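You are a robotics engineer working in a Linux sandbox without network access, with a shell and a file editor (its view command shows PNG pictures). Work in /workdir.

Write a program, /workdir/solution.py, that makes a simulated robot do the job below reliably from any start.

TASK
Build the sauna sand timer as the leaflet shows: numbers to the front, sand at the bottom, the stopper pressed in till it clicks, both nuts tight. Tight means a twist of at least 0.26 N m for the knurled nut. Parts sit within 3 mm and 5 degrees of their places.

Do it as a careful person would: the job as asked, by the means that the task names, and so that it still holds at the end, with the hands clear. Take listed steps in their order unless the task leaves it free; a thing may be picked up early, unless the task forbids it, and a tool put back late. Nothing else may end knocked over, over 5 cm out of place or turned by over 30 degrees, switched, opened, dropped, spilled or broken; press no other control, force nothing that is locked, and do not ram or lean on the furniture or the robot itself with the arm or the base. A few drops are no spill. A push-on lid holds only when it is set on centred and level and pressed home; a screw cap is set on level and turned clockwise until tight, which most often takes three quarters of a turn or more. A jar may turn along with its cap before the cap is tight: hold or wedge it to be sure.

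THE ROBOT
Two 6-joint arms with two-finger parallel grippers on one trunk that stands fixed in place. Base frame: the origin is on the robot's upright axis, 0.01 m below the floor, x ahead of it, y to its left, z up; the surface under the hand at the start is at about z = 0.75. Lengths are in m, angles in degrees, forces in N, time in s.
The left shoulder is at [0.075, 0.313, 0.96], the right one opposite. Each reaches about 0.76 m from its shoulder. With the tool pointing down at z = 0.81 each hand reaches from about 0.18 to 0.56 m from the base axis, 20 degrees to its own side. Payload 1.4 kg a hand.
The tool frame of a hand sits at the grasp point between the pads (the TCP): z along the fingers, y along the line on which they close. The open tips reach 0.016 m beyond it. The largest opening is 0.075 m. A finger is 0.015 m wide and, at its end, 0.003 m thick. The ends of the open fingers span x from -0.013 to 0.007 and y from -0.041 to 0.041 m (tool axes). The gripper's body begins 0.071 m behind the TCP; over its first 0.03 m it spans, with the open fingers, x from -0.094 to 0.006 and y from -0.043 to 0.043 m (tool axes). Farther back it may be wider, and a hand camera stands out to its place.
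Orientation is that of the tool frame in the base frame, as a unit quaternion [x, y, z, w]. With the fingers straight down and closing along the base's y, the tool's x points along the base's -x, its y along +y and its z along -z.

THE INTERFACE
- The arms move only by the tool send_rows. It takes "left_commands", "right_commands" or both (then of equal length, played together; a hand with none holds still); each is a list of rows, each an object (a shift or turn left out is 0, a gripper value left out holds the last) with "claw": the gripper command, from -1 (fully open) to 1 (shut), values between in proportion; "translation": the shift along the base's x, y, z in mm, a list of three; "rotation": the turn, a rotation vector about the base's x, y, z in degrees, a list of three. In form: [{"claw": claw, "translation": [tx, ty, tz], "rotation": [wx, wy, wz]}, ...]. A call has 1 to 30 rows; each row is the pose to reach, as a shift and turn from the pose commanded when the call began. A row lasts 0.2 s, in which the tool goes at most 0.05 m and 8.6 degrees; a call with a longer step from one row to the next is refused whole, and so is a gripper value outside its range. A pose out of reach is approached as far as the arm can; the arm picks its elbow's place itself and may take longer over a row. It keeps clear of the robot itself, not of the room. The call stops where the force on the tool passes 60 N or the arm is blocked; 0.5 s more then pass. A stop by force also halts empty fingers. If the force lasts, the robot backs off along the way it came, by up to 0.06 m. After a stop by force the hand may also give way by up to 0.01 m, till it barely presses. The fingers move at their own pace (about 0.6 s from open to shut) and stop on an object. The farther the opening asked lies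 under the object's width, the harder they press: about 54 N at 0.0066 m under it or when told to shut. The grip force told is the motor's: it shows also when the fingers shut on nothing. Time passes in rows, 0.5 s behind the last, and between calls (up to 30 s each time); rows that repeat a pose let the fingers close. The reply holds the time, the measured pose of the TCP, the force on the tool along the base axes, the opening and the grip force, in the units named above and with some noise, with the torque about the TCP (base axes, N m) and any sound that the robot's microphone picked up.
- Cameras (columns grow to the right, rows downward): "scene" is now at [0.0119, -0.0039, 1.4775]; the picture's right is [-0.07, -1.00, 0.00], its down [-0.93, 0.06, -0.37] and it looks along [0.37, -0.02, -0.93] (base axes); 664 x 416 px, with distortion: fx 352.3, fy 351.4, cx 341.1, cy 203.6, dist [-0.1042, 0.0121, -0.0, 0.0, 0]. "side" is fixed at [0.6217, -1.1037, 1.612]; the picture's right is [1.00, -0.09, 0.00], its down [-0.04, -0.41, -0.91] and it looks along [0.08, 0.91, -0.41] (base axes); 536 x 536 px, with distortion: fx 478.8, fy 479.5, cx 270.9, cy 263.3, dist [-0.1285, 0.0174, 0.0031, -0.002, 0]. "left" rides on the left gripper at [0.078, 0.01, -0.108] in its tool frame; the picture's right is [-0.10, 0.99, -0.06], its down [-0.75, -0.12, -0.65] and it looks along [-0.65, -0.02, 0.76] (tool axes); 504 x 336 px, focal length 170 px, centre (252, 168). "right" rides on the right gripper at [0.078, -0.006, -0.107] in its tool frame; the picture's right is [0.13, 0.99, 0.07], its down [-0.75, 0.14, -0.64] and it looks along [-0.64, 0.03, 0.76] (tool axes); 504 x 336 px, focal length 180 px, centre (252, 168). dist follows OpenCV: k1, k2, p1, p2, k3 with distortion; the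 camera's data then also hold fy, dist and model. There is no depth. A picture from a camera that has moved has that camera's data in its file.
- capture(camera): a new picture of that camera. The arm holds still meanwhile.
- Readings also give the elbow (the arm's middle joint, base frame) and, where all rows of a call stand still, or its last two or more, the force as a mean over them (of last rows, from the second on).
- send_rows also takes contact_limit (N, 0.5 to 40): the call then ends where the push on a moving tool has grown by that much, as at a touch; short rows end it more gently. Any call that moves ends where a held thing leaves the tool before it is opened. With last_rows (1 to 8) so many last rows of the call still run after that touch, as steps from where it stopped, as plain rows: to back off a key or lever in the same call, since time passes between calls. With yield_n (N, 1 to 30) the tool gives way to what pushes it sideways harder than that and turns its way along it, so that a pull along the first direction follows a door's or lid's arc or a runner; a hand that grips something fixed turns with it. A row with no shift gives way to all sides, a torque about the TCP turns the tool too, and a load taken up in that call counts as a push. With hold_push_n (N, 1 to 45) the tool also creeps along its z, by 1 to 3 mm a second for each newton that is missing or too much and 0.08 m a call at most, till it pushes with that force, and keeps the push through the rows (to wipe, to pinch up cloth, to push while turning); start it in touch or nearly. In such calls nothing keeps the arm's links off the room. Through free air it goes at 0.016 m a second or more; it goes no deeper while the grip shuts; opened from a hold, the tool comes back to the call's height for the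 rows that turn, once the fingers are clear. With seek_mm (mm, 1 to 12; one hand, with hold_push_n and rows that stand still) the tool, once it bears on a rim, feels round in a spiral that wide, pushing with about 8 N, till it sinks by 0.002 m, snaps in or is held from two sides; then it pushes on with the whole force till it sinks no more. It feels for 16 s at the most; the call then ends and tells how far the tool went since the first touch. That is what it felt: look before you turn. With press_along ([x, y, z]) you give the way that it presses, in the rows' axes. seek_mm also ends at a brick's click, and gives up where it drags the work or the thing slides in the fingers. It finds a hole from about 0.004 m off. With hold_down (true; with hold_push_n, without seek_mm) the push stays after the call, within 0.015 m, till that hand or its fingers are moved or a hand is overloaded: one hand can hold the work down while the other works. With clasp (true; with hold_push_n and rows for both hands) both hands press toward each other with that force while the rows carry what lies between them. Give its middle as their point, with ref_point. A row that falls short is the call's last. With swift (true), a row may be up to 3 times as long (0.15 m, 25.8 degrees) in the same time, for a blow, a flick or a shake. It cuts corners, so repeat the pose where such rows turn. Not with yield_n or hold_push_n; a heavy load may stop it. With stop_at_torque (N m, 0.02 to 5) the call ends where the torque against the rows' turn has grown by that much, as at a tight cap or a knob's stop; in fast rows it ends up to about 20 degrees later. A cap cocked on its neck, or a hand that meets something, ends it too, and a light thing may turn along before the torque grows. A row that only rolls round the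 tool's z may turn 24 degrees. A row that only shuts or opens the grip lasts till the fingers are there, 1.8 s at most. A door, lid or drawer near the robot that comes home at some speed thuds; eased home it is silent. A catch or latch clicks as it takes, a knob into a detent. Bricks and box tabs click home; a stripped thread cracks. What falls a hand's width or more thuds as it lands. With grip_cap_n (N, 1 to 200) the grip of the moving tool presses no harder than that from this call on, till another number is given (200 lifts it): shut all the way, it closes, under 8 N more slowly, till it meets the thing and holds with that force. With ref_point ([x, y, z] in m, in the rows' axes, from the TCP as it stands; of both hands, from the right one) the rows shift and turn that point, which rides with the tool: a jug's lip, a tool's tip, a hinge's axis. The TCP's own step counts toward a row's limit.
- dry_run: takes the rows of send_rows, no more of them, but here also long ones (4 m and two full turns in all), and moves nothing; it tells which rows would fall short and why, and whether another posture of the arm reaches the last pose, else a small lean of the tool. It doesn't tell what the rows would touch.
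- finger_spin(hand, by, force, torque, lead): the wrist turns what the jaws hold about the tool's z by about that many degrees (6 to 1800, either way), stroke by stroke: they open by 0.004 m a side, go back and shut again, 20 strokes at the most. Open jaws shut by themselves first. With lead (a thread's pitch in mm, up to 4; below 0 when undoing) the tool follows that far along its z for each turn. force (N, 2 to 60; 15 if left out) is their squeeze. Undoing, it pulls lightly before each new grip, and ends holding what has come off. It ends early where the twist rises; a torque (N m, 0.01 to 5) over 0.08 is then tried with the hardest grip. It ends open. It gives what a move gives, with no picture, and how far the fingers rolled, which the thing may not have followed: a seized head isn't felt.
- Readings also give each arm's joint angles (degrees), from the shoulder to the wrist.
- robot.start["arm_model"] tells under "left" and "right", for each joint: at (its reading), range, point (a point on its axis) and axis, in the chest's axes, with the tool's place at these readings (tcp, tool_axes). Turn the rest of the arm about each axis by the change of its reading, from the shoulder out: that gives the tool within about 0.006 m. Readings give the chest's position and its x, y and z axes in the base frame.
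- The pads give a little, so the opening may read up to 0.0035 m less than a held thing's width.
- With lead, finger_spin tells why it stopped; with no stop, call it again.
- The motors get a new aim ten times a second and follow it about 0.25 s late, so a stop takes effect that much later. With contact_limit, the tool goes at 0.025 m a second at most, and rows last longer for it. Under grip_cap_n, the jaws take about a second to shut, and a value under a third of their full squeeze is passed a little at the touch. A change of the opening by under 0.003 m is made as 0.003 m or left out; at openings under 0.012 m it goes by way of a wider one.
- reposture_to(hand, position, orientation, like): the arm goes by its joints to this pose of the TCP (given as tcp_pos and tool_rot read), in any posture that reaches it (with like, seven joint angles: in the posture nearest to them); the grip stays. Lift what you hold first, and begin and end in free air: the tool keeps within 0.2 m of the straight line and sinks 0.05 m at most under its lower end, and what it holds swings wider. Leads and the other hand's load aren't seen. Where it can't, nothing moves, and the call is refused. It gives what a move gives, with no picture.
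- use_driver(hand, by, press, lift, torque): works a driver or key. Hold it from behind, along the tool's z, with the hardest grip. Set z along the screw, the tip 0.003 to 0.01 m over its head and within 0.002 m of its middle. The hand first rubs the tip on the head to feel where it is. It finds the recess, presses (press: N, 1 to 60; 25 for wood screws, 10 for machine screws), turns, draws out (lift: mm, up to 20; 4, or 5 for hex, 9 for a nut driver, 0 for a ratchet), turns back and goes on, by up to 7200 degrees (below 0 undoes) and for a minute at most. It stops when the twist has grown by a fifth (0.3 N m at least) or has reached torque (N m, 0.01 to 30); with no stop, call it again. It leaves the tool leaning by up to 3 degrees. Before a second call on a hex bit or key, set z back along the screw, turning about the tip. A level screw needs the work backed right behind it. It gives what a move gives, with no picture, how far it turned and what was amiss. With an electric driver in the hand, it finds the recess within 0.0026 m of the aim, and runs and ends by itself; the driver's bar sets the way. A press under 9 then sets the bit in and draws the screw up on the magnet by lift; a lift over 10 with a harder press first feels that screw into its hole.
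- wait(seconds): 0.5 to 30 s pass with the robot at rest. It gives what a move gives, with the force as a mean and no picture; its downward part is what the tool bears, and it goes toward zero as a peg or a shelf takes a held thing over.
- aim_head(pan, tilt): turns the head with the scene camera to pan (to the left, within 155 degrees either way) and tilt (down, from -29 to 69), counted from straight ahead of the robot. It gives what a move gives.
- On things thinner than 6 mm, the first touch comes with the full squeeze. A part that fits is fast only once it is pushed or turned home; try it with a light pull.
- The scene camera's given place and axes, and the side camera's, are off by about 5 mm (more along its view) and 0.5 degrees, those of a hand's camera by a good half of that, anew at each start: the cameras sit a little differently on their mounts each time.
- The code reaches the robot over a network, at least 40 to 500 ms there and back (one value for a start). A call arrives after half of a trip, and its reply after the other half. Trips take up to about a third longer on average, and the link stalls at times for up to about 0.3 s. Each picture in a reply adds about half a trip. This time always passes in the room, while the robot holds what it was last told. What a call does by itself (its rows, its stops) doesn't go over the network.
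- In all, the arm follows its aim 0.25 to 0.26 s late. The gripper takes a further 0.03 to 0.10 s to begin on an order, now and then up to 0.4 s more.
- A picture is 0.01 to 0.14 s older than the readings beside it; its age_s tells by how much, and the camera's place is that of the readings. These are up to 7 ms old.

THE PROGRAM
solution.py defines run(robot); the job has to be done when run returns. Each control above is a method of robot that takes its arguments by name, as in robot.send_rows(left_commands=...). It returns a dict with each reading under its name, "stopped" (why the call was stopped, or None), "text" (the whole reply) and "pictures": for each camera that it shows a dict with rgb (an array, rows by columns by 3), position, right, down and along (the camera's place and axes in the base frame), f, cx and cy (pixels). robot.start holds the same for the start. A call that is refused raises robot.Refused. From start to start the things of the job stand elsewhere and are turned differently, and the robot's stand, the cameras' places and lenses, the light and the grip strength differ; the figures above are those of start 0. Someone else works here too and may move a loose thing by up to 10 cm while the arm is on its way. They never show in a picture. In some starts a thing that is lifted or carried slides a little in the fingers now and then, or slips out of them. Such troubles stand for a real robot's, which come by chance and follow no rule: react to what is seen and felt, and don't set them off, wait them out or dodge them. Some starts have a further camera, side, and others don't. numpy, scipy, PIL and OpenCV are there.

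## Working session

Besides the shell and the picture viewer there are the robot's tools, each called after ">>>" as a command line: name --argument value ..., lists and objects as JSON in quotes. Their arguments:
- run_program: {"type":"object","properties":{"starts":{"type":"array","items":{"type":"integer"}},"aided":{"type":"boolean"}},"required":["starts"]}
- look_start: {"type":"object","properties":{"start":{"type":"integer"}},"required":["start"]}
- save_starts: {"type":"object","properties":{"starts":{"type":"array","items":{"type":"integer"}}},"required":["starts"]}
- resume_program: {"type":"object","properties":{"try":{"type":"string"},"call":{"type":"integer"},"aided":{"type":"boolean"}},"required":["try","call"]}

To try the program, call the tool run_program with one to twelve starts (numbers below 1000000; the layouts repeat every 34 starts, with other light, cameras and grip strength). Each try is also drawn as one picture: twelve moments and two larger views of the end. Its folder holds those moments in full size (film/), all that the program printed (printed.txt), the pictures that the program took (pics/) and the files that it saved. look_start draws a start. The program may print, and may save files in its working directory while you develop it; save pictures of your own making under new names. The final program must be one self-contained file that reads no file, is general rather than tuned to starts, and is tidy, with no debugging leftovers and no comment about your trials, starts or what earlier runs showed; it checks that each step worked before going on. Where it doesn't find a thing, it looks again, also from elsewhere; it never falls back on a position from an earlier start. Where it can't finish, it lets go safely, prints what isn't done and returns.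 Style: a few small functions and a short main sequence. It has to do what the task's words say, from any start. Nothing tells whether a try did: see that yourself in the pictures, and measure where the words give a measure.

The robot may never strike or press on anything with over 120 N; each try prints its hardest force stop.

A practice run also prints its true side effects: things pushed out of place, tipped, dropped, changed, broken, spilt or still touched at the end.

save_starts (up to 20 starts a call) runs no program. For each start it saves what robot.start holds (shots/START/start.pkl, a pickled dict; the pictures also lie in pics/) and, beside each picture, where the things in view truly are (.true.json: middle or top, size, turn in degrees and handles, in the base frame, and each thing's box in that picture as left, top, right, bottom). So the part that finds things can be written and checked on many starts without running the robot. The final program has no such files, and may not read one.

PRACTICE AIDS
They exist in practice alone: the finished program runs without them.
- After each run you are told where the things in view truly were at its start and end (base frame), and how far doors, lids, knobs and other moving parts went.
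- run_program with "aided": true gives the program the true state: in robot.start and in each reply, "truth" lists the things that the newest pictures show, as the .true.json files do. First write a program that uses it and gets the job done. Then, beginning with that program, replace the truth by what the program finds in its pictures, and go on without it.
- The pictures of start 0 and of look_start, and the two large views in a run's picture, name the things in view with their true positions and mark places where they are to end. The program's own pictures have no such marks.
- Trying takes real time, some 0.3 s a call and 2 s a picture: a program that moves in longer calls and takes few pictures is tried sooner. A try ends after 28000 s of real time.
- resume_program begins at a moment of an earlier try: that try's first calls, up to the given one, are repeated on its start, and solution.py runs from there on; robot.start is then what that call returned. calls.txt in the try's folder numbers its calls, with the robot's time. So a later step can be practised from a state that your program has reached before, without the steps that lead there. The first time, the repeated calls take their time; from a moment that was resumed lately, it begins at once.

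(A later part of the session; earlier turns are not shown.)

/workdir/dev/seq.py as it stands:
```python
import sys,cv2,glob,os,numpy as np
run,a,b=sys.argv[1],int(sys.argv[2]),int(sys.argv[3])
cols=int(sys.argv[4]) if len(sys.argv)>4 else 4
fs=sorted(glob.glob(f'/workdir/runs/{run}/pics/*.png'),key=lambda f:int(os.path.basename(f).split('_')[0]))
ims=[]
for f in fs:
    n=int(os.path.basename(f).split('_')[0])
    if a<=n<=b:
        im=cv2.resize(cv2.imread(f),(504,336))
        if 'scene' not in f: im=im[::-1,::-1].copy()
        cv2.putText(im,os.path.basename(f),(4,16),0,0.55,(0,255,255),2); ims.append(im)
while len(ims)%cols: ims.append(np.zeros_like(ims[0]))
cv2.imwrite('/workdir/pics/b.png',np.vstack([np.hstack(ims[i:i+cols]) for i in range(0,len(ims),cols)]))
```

View /workdir/pics/e1.png

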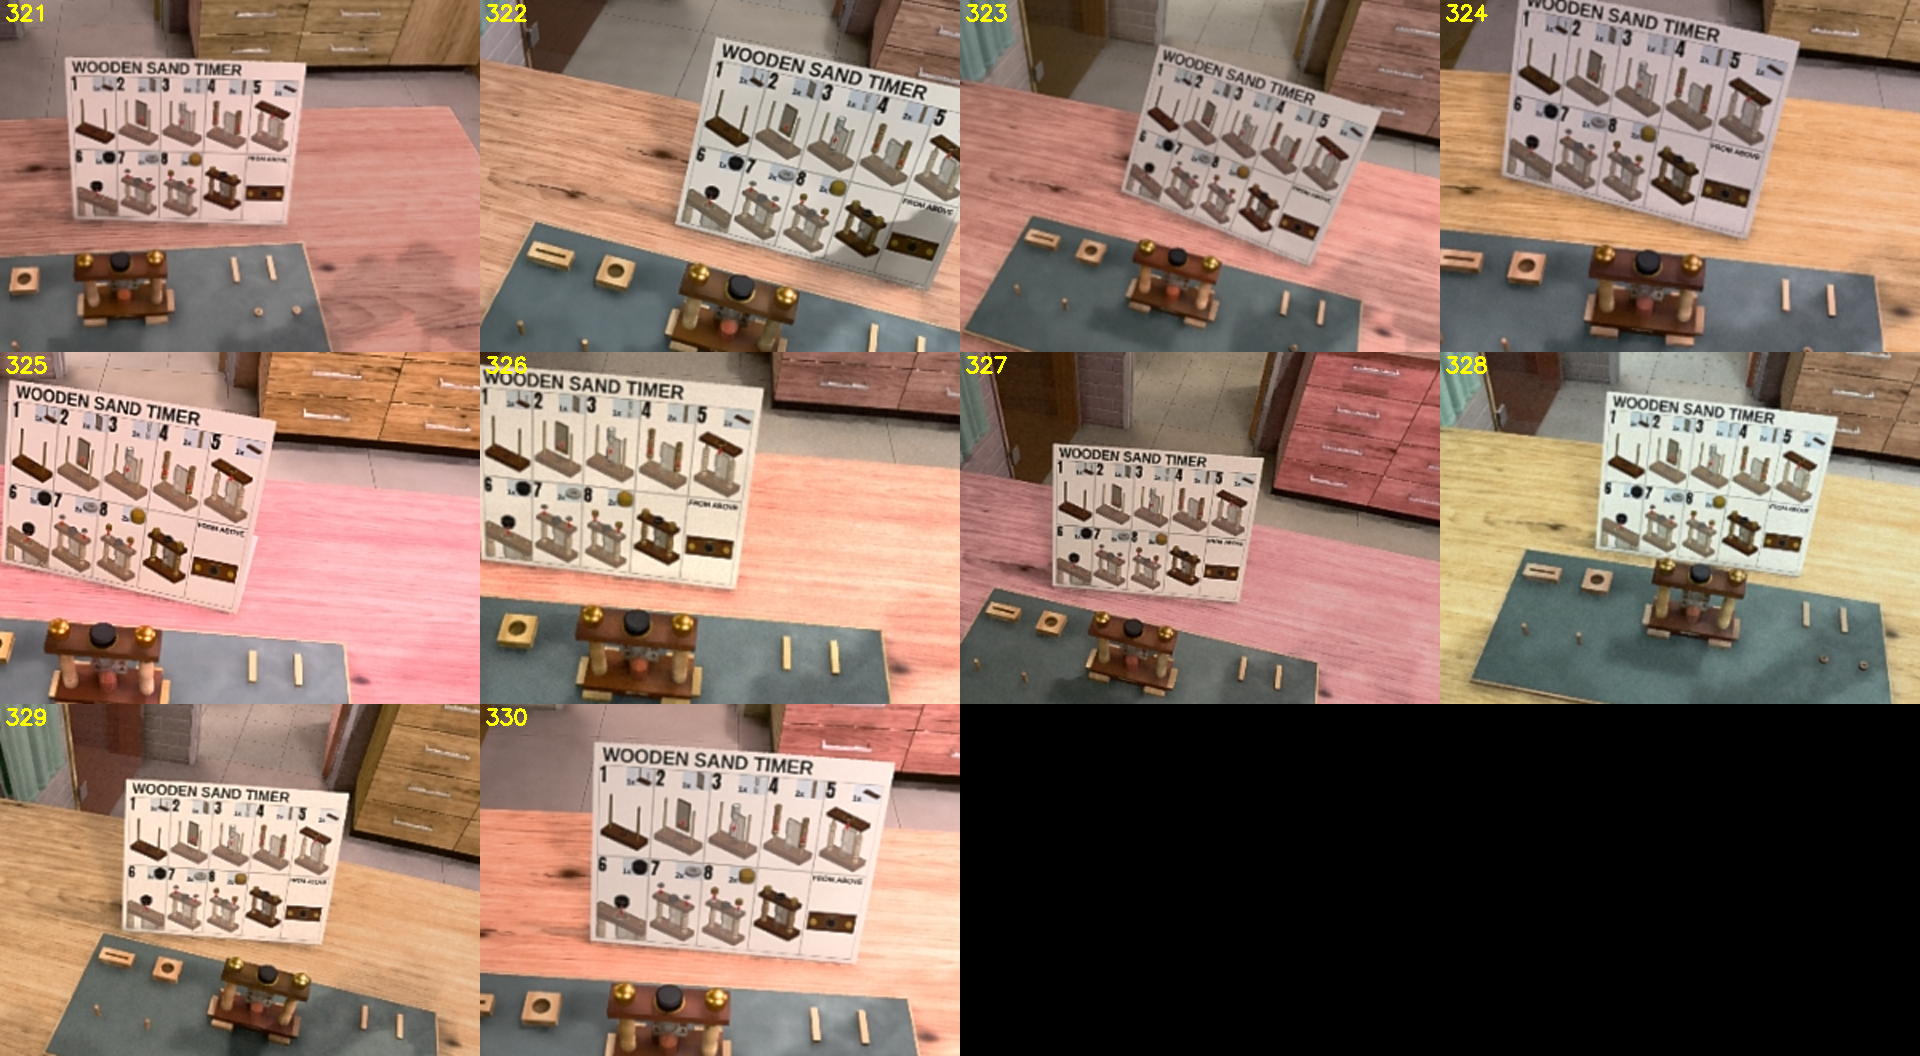

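View /workdir/pics/e2.png

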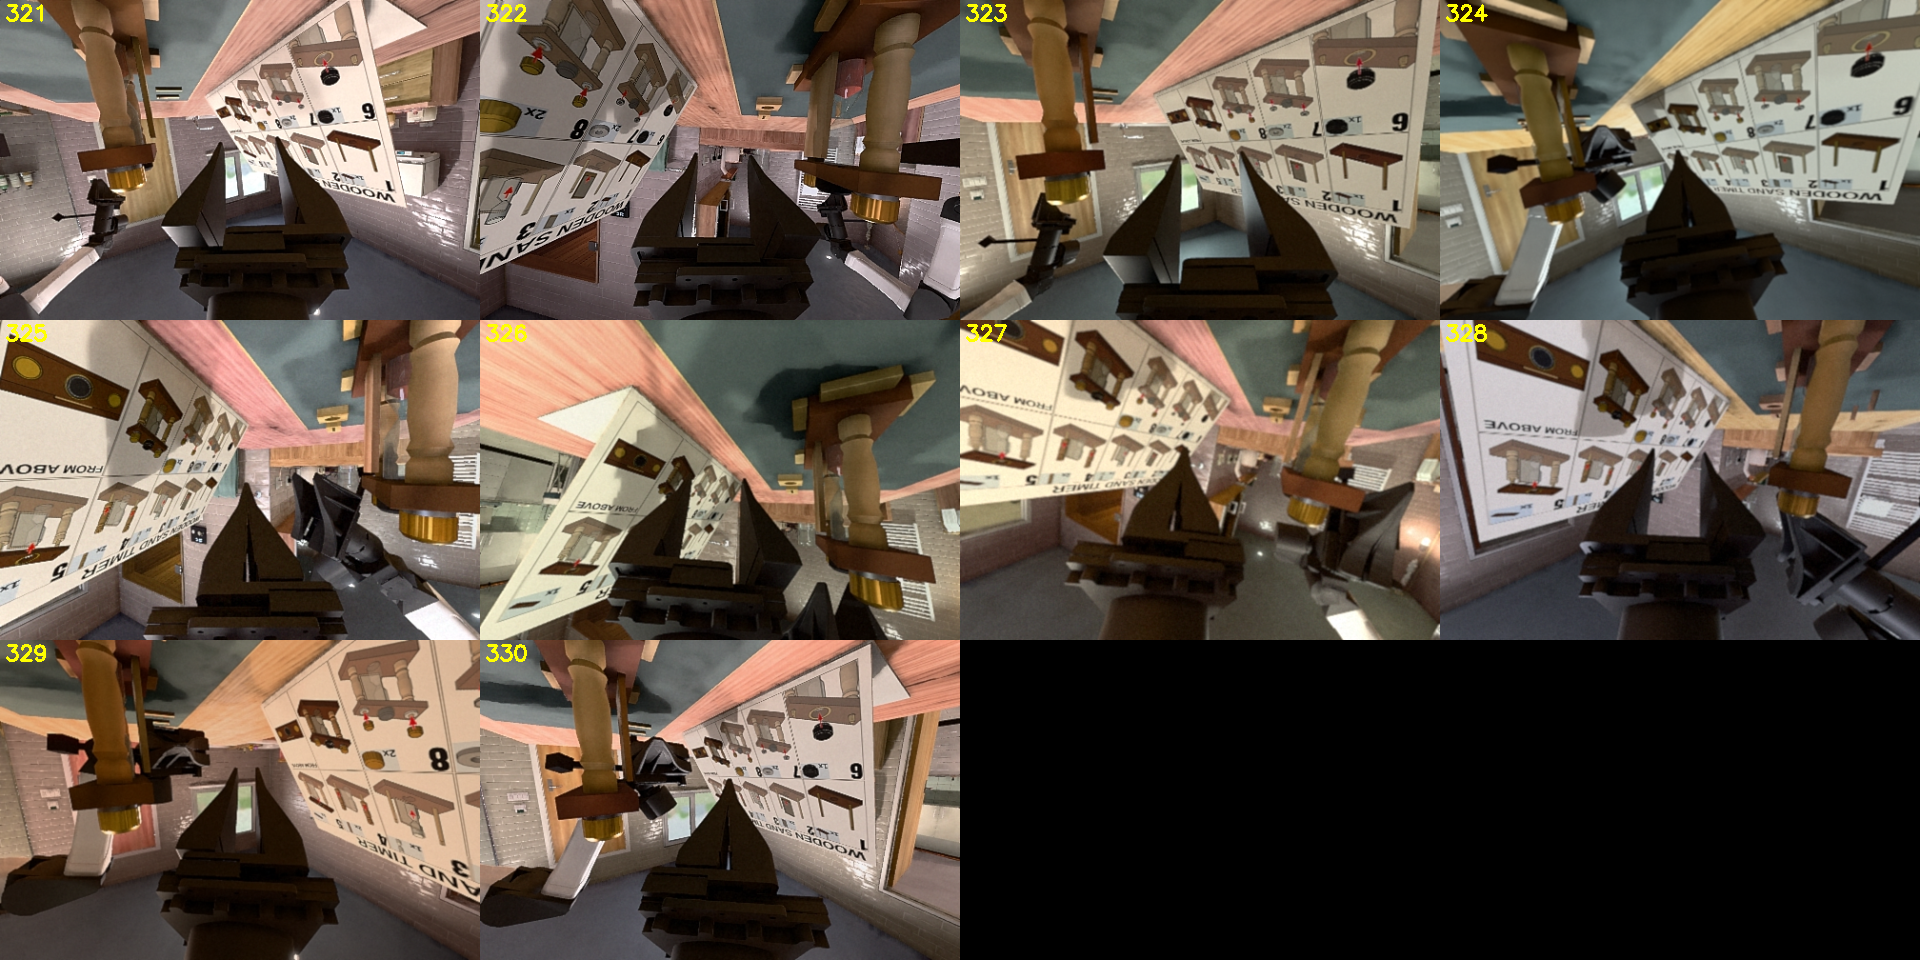

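```bash
cd /workdir/dev; python seq.py 080_start323 570 599 4; cp ../pics/b.png ../pics/f1.png; python seq.py 080_start330 510 550 4; cp ../pics/b.png ../pics/f2.png; python - <<'E'
import cv2,numpy as np
cv2.imwrite('/workdir/pics/f.png',np.vstack([cv2.imread(f'/workdir/pics/f{i}.png') for i in (1,2)]))
E
```

```text
(no output)
```

View /workdir/pics/f.png

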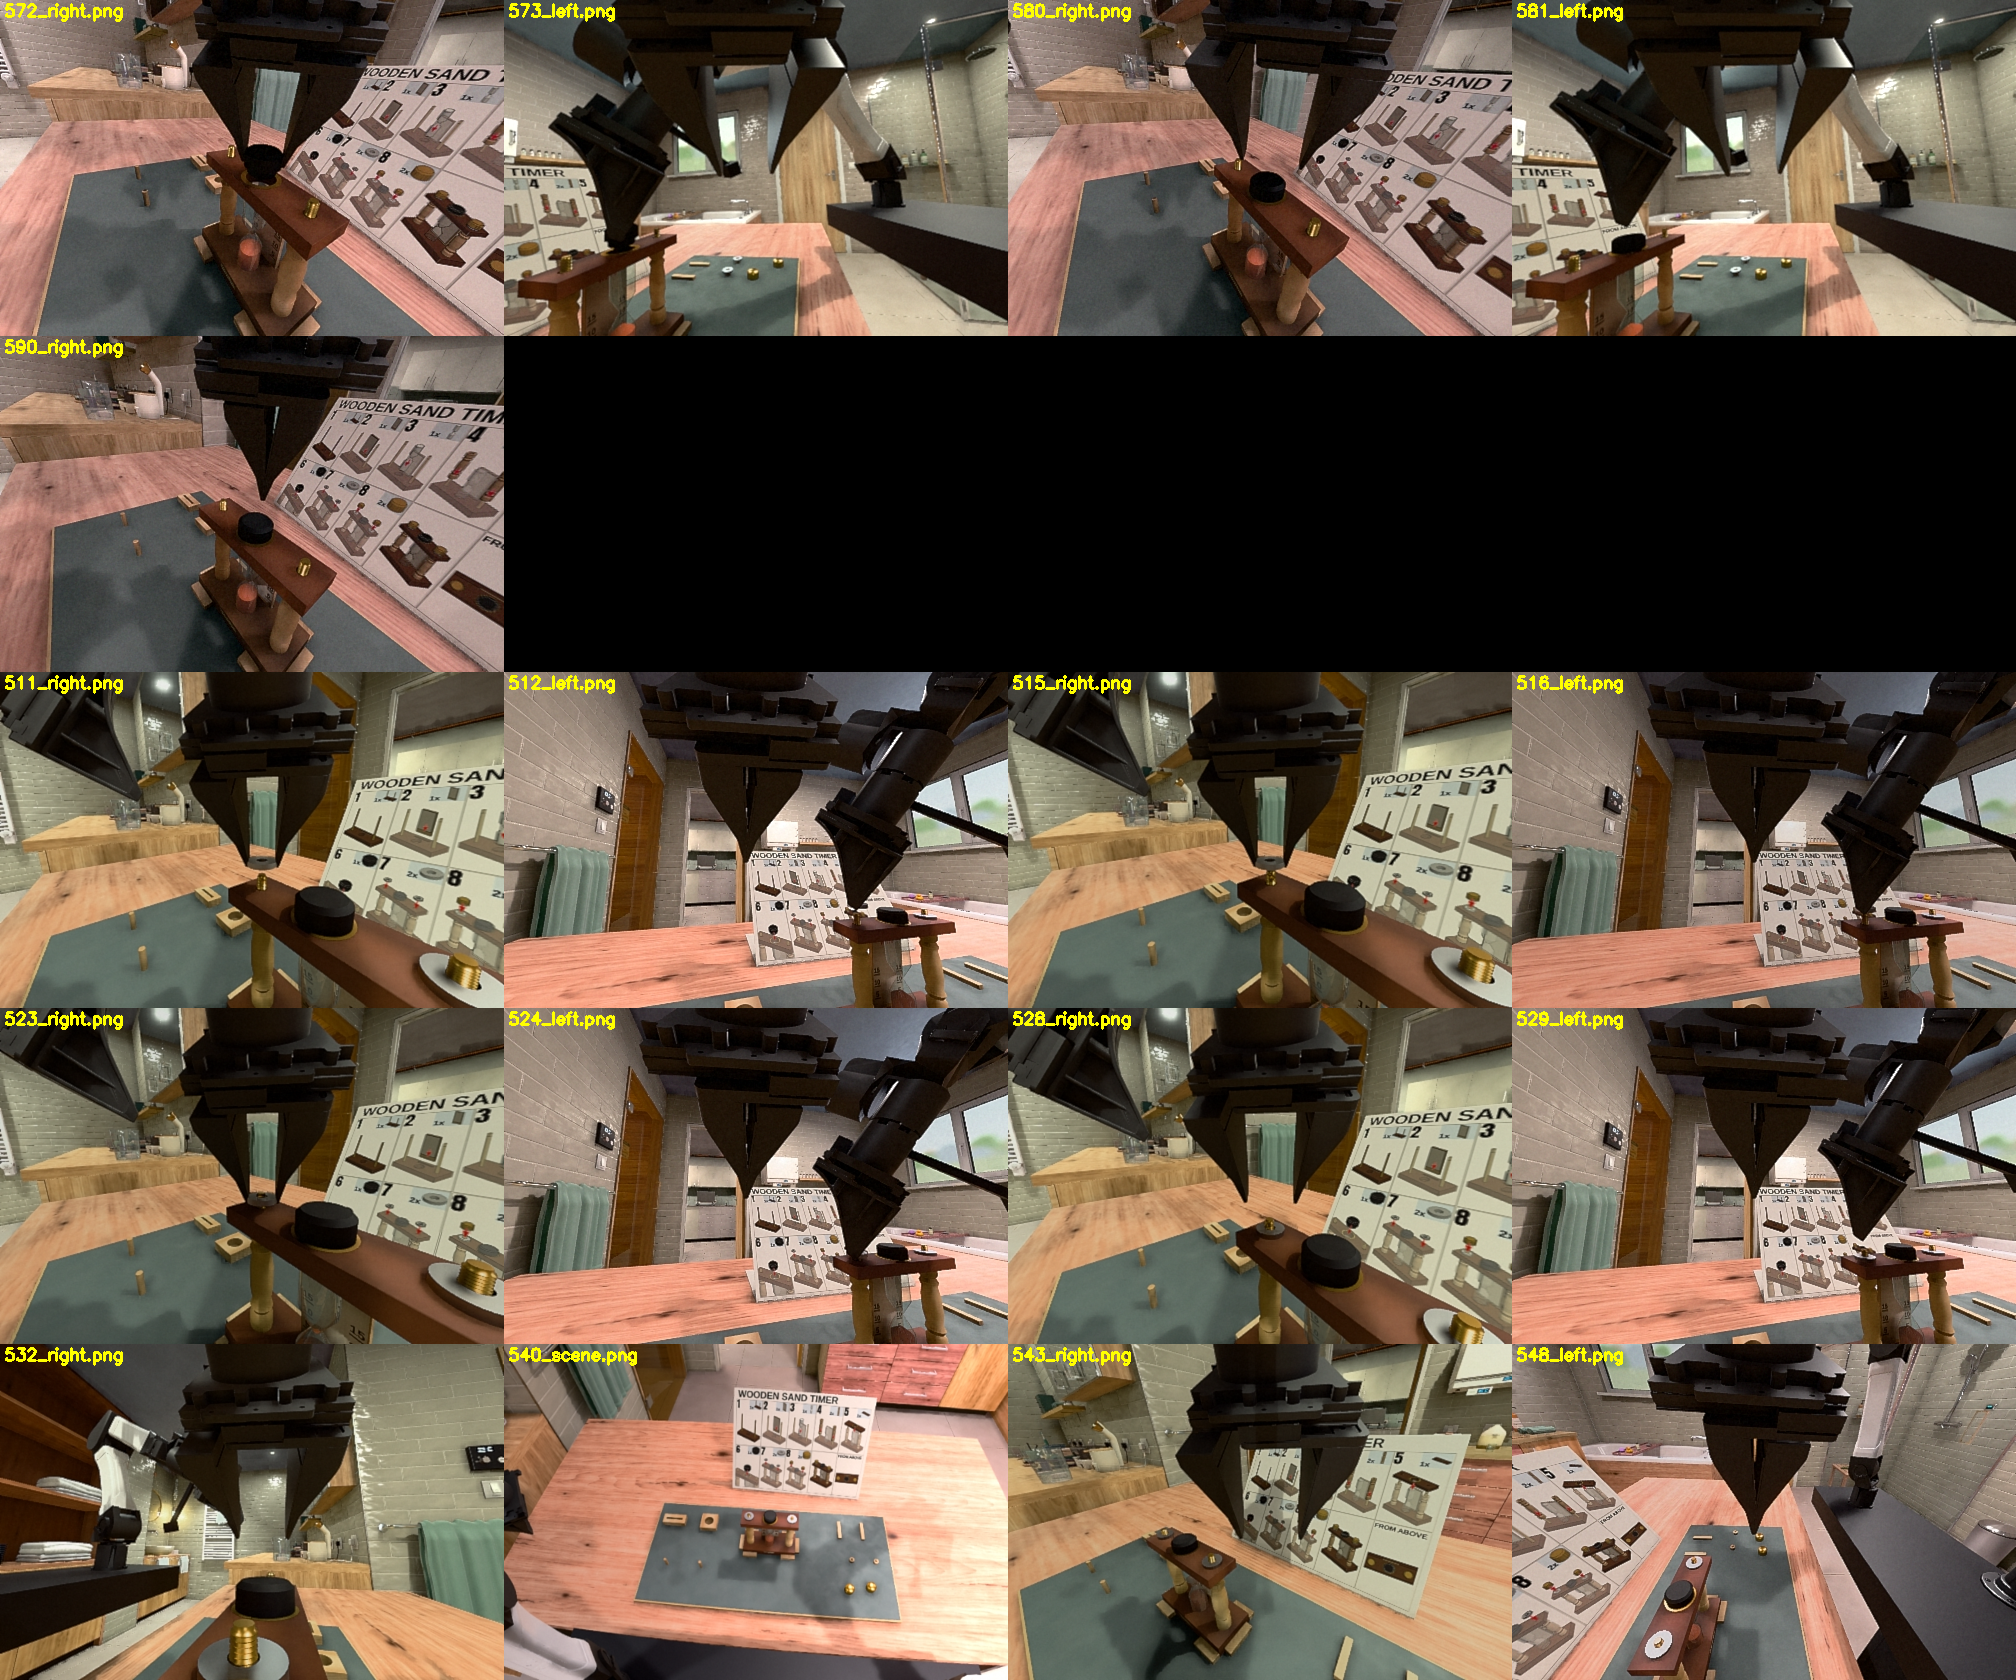

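```bash
cd /workdir/dev; python seq.py 080_start323 618 649 4; cd ..; cmp solution.py solution_078.py && echo same
```

```text
same
```

View /workdir/pics/b.png

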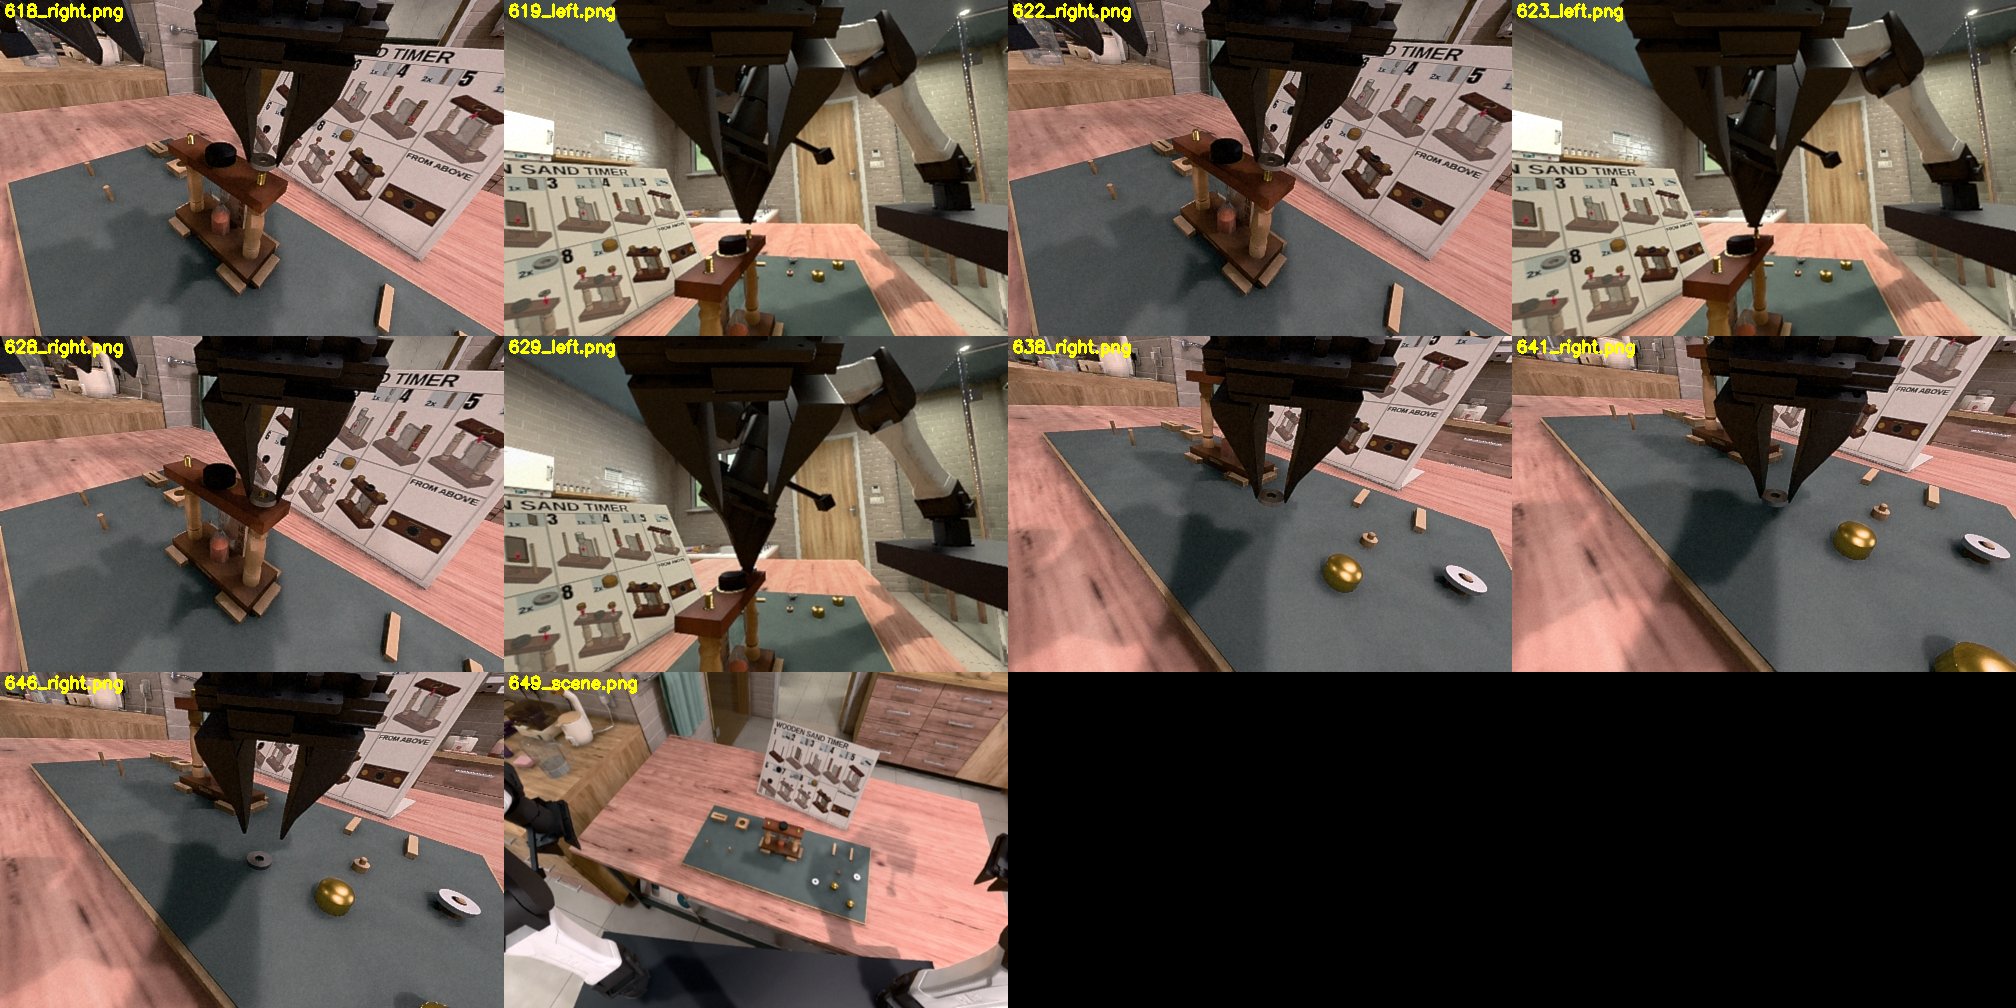

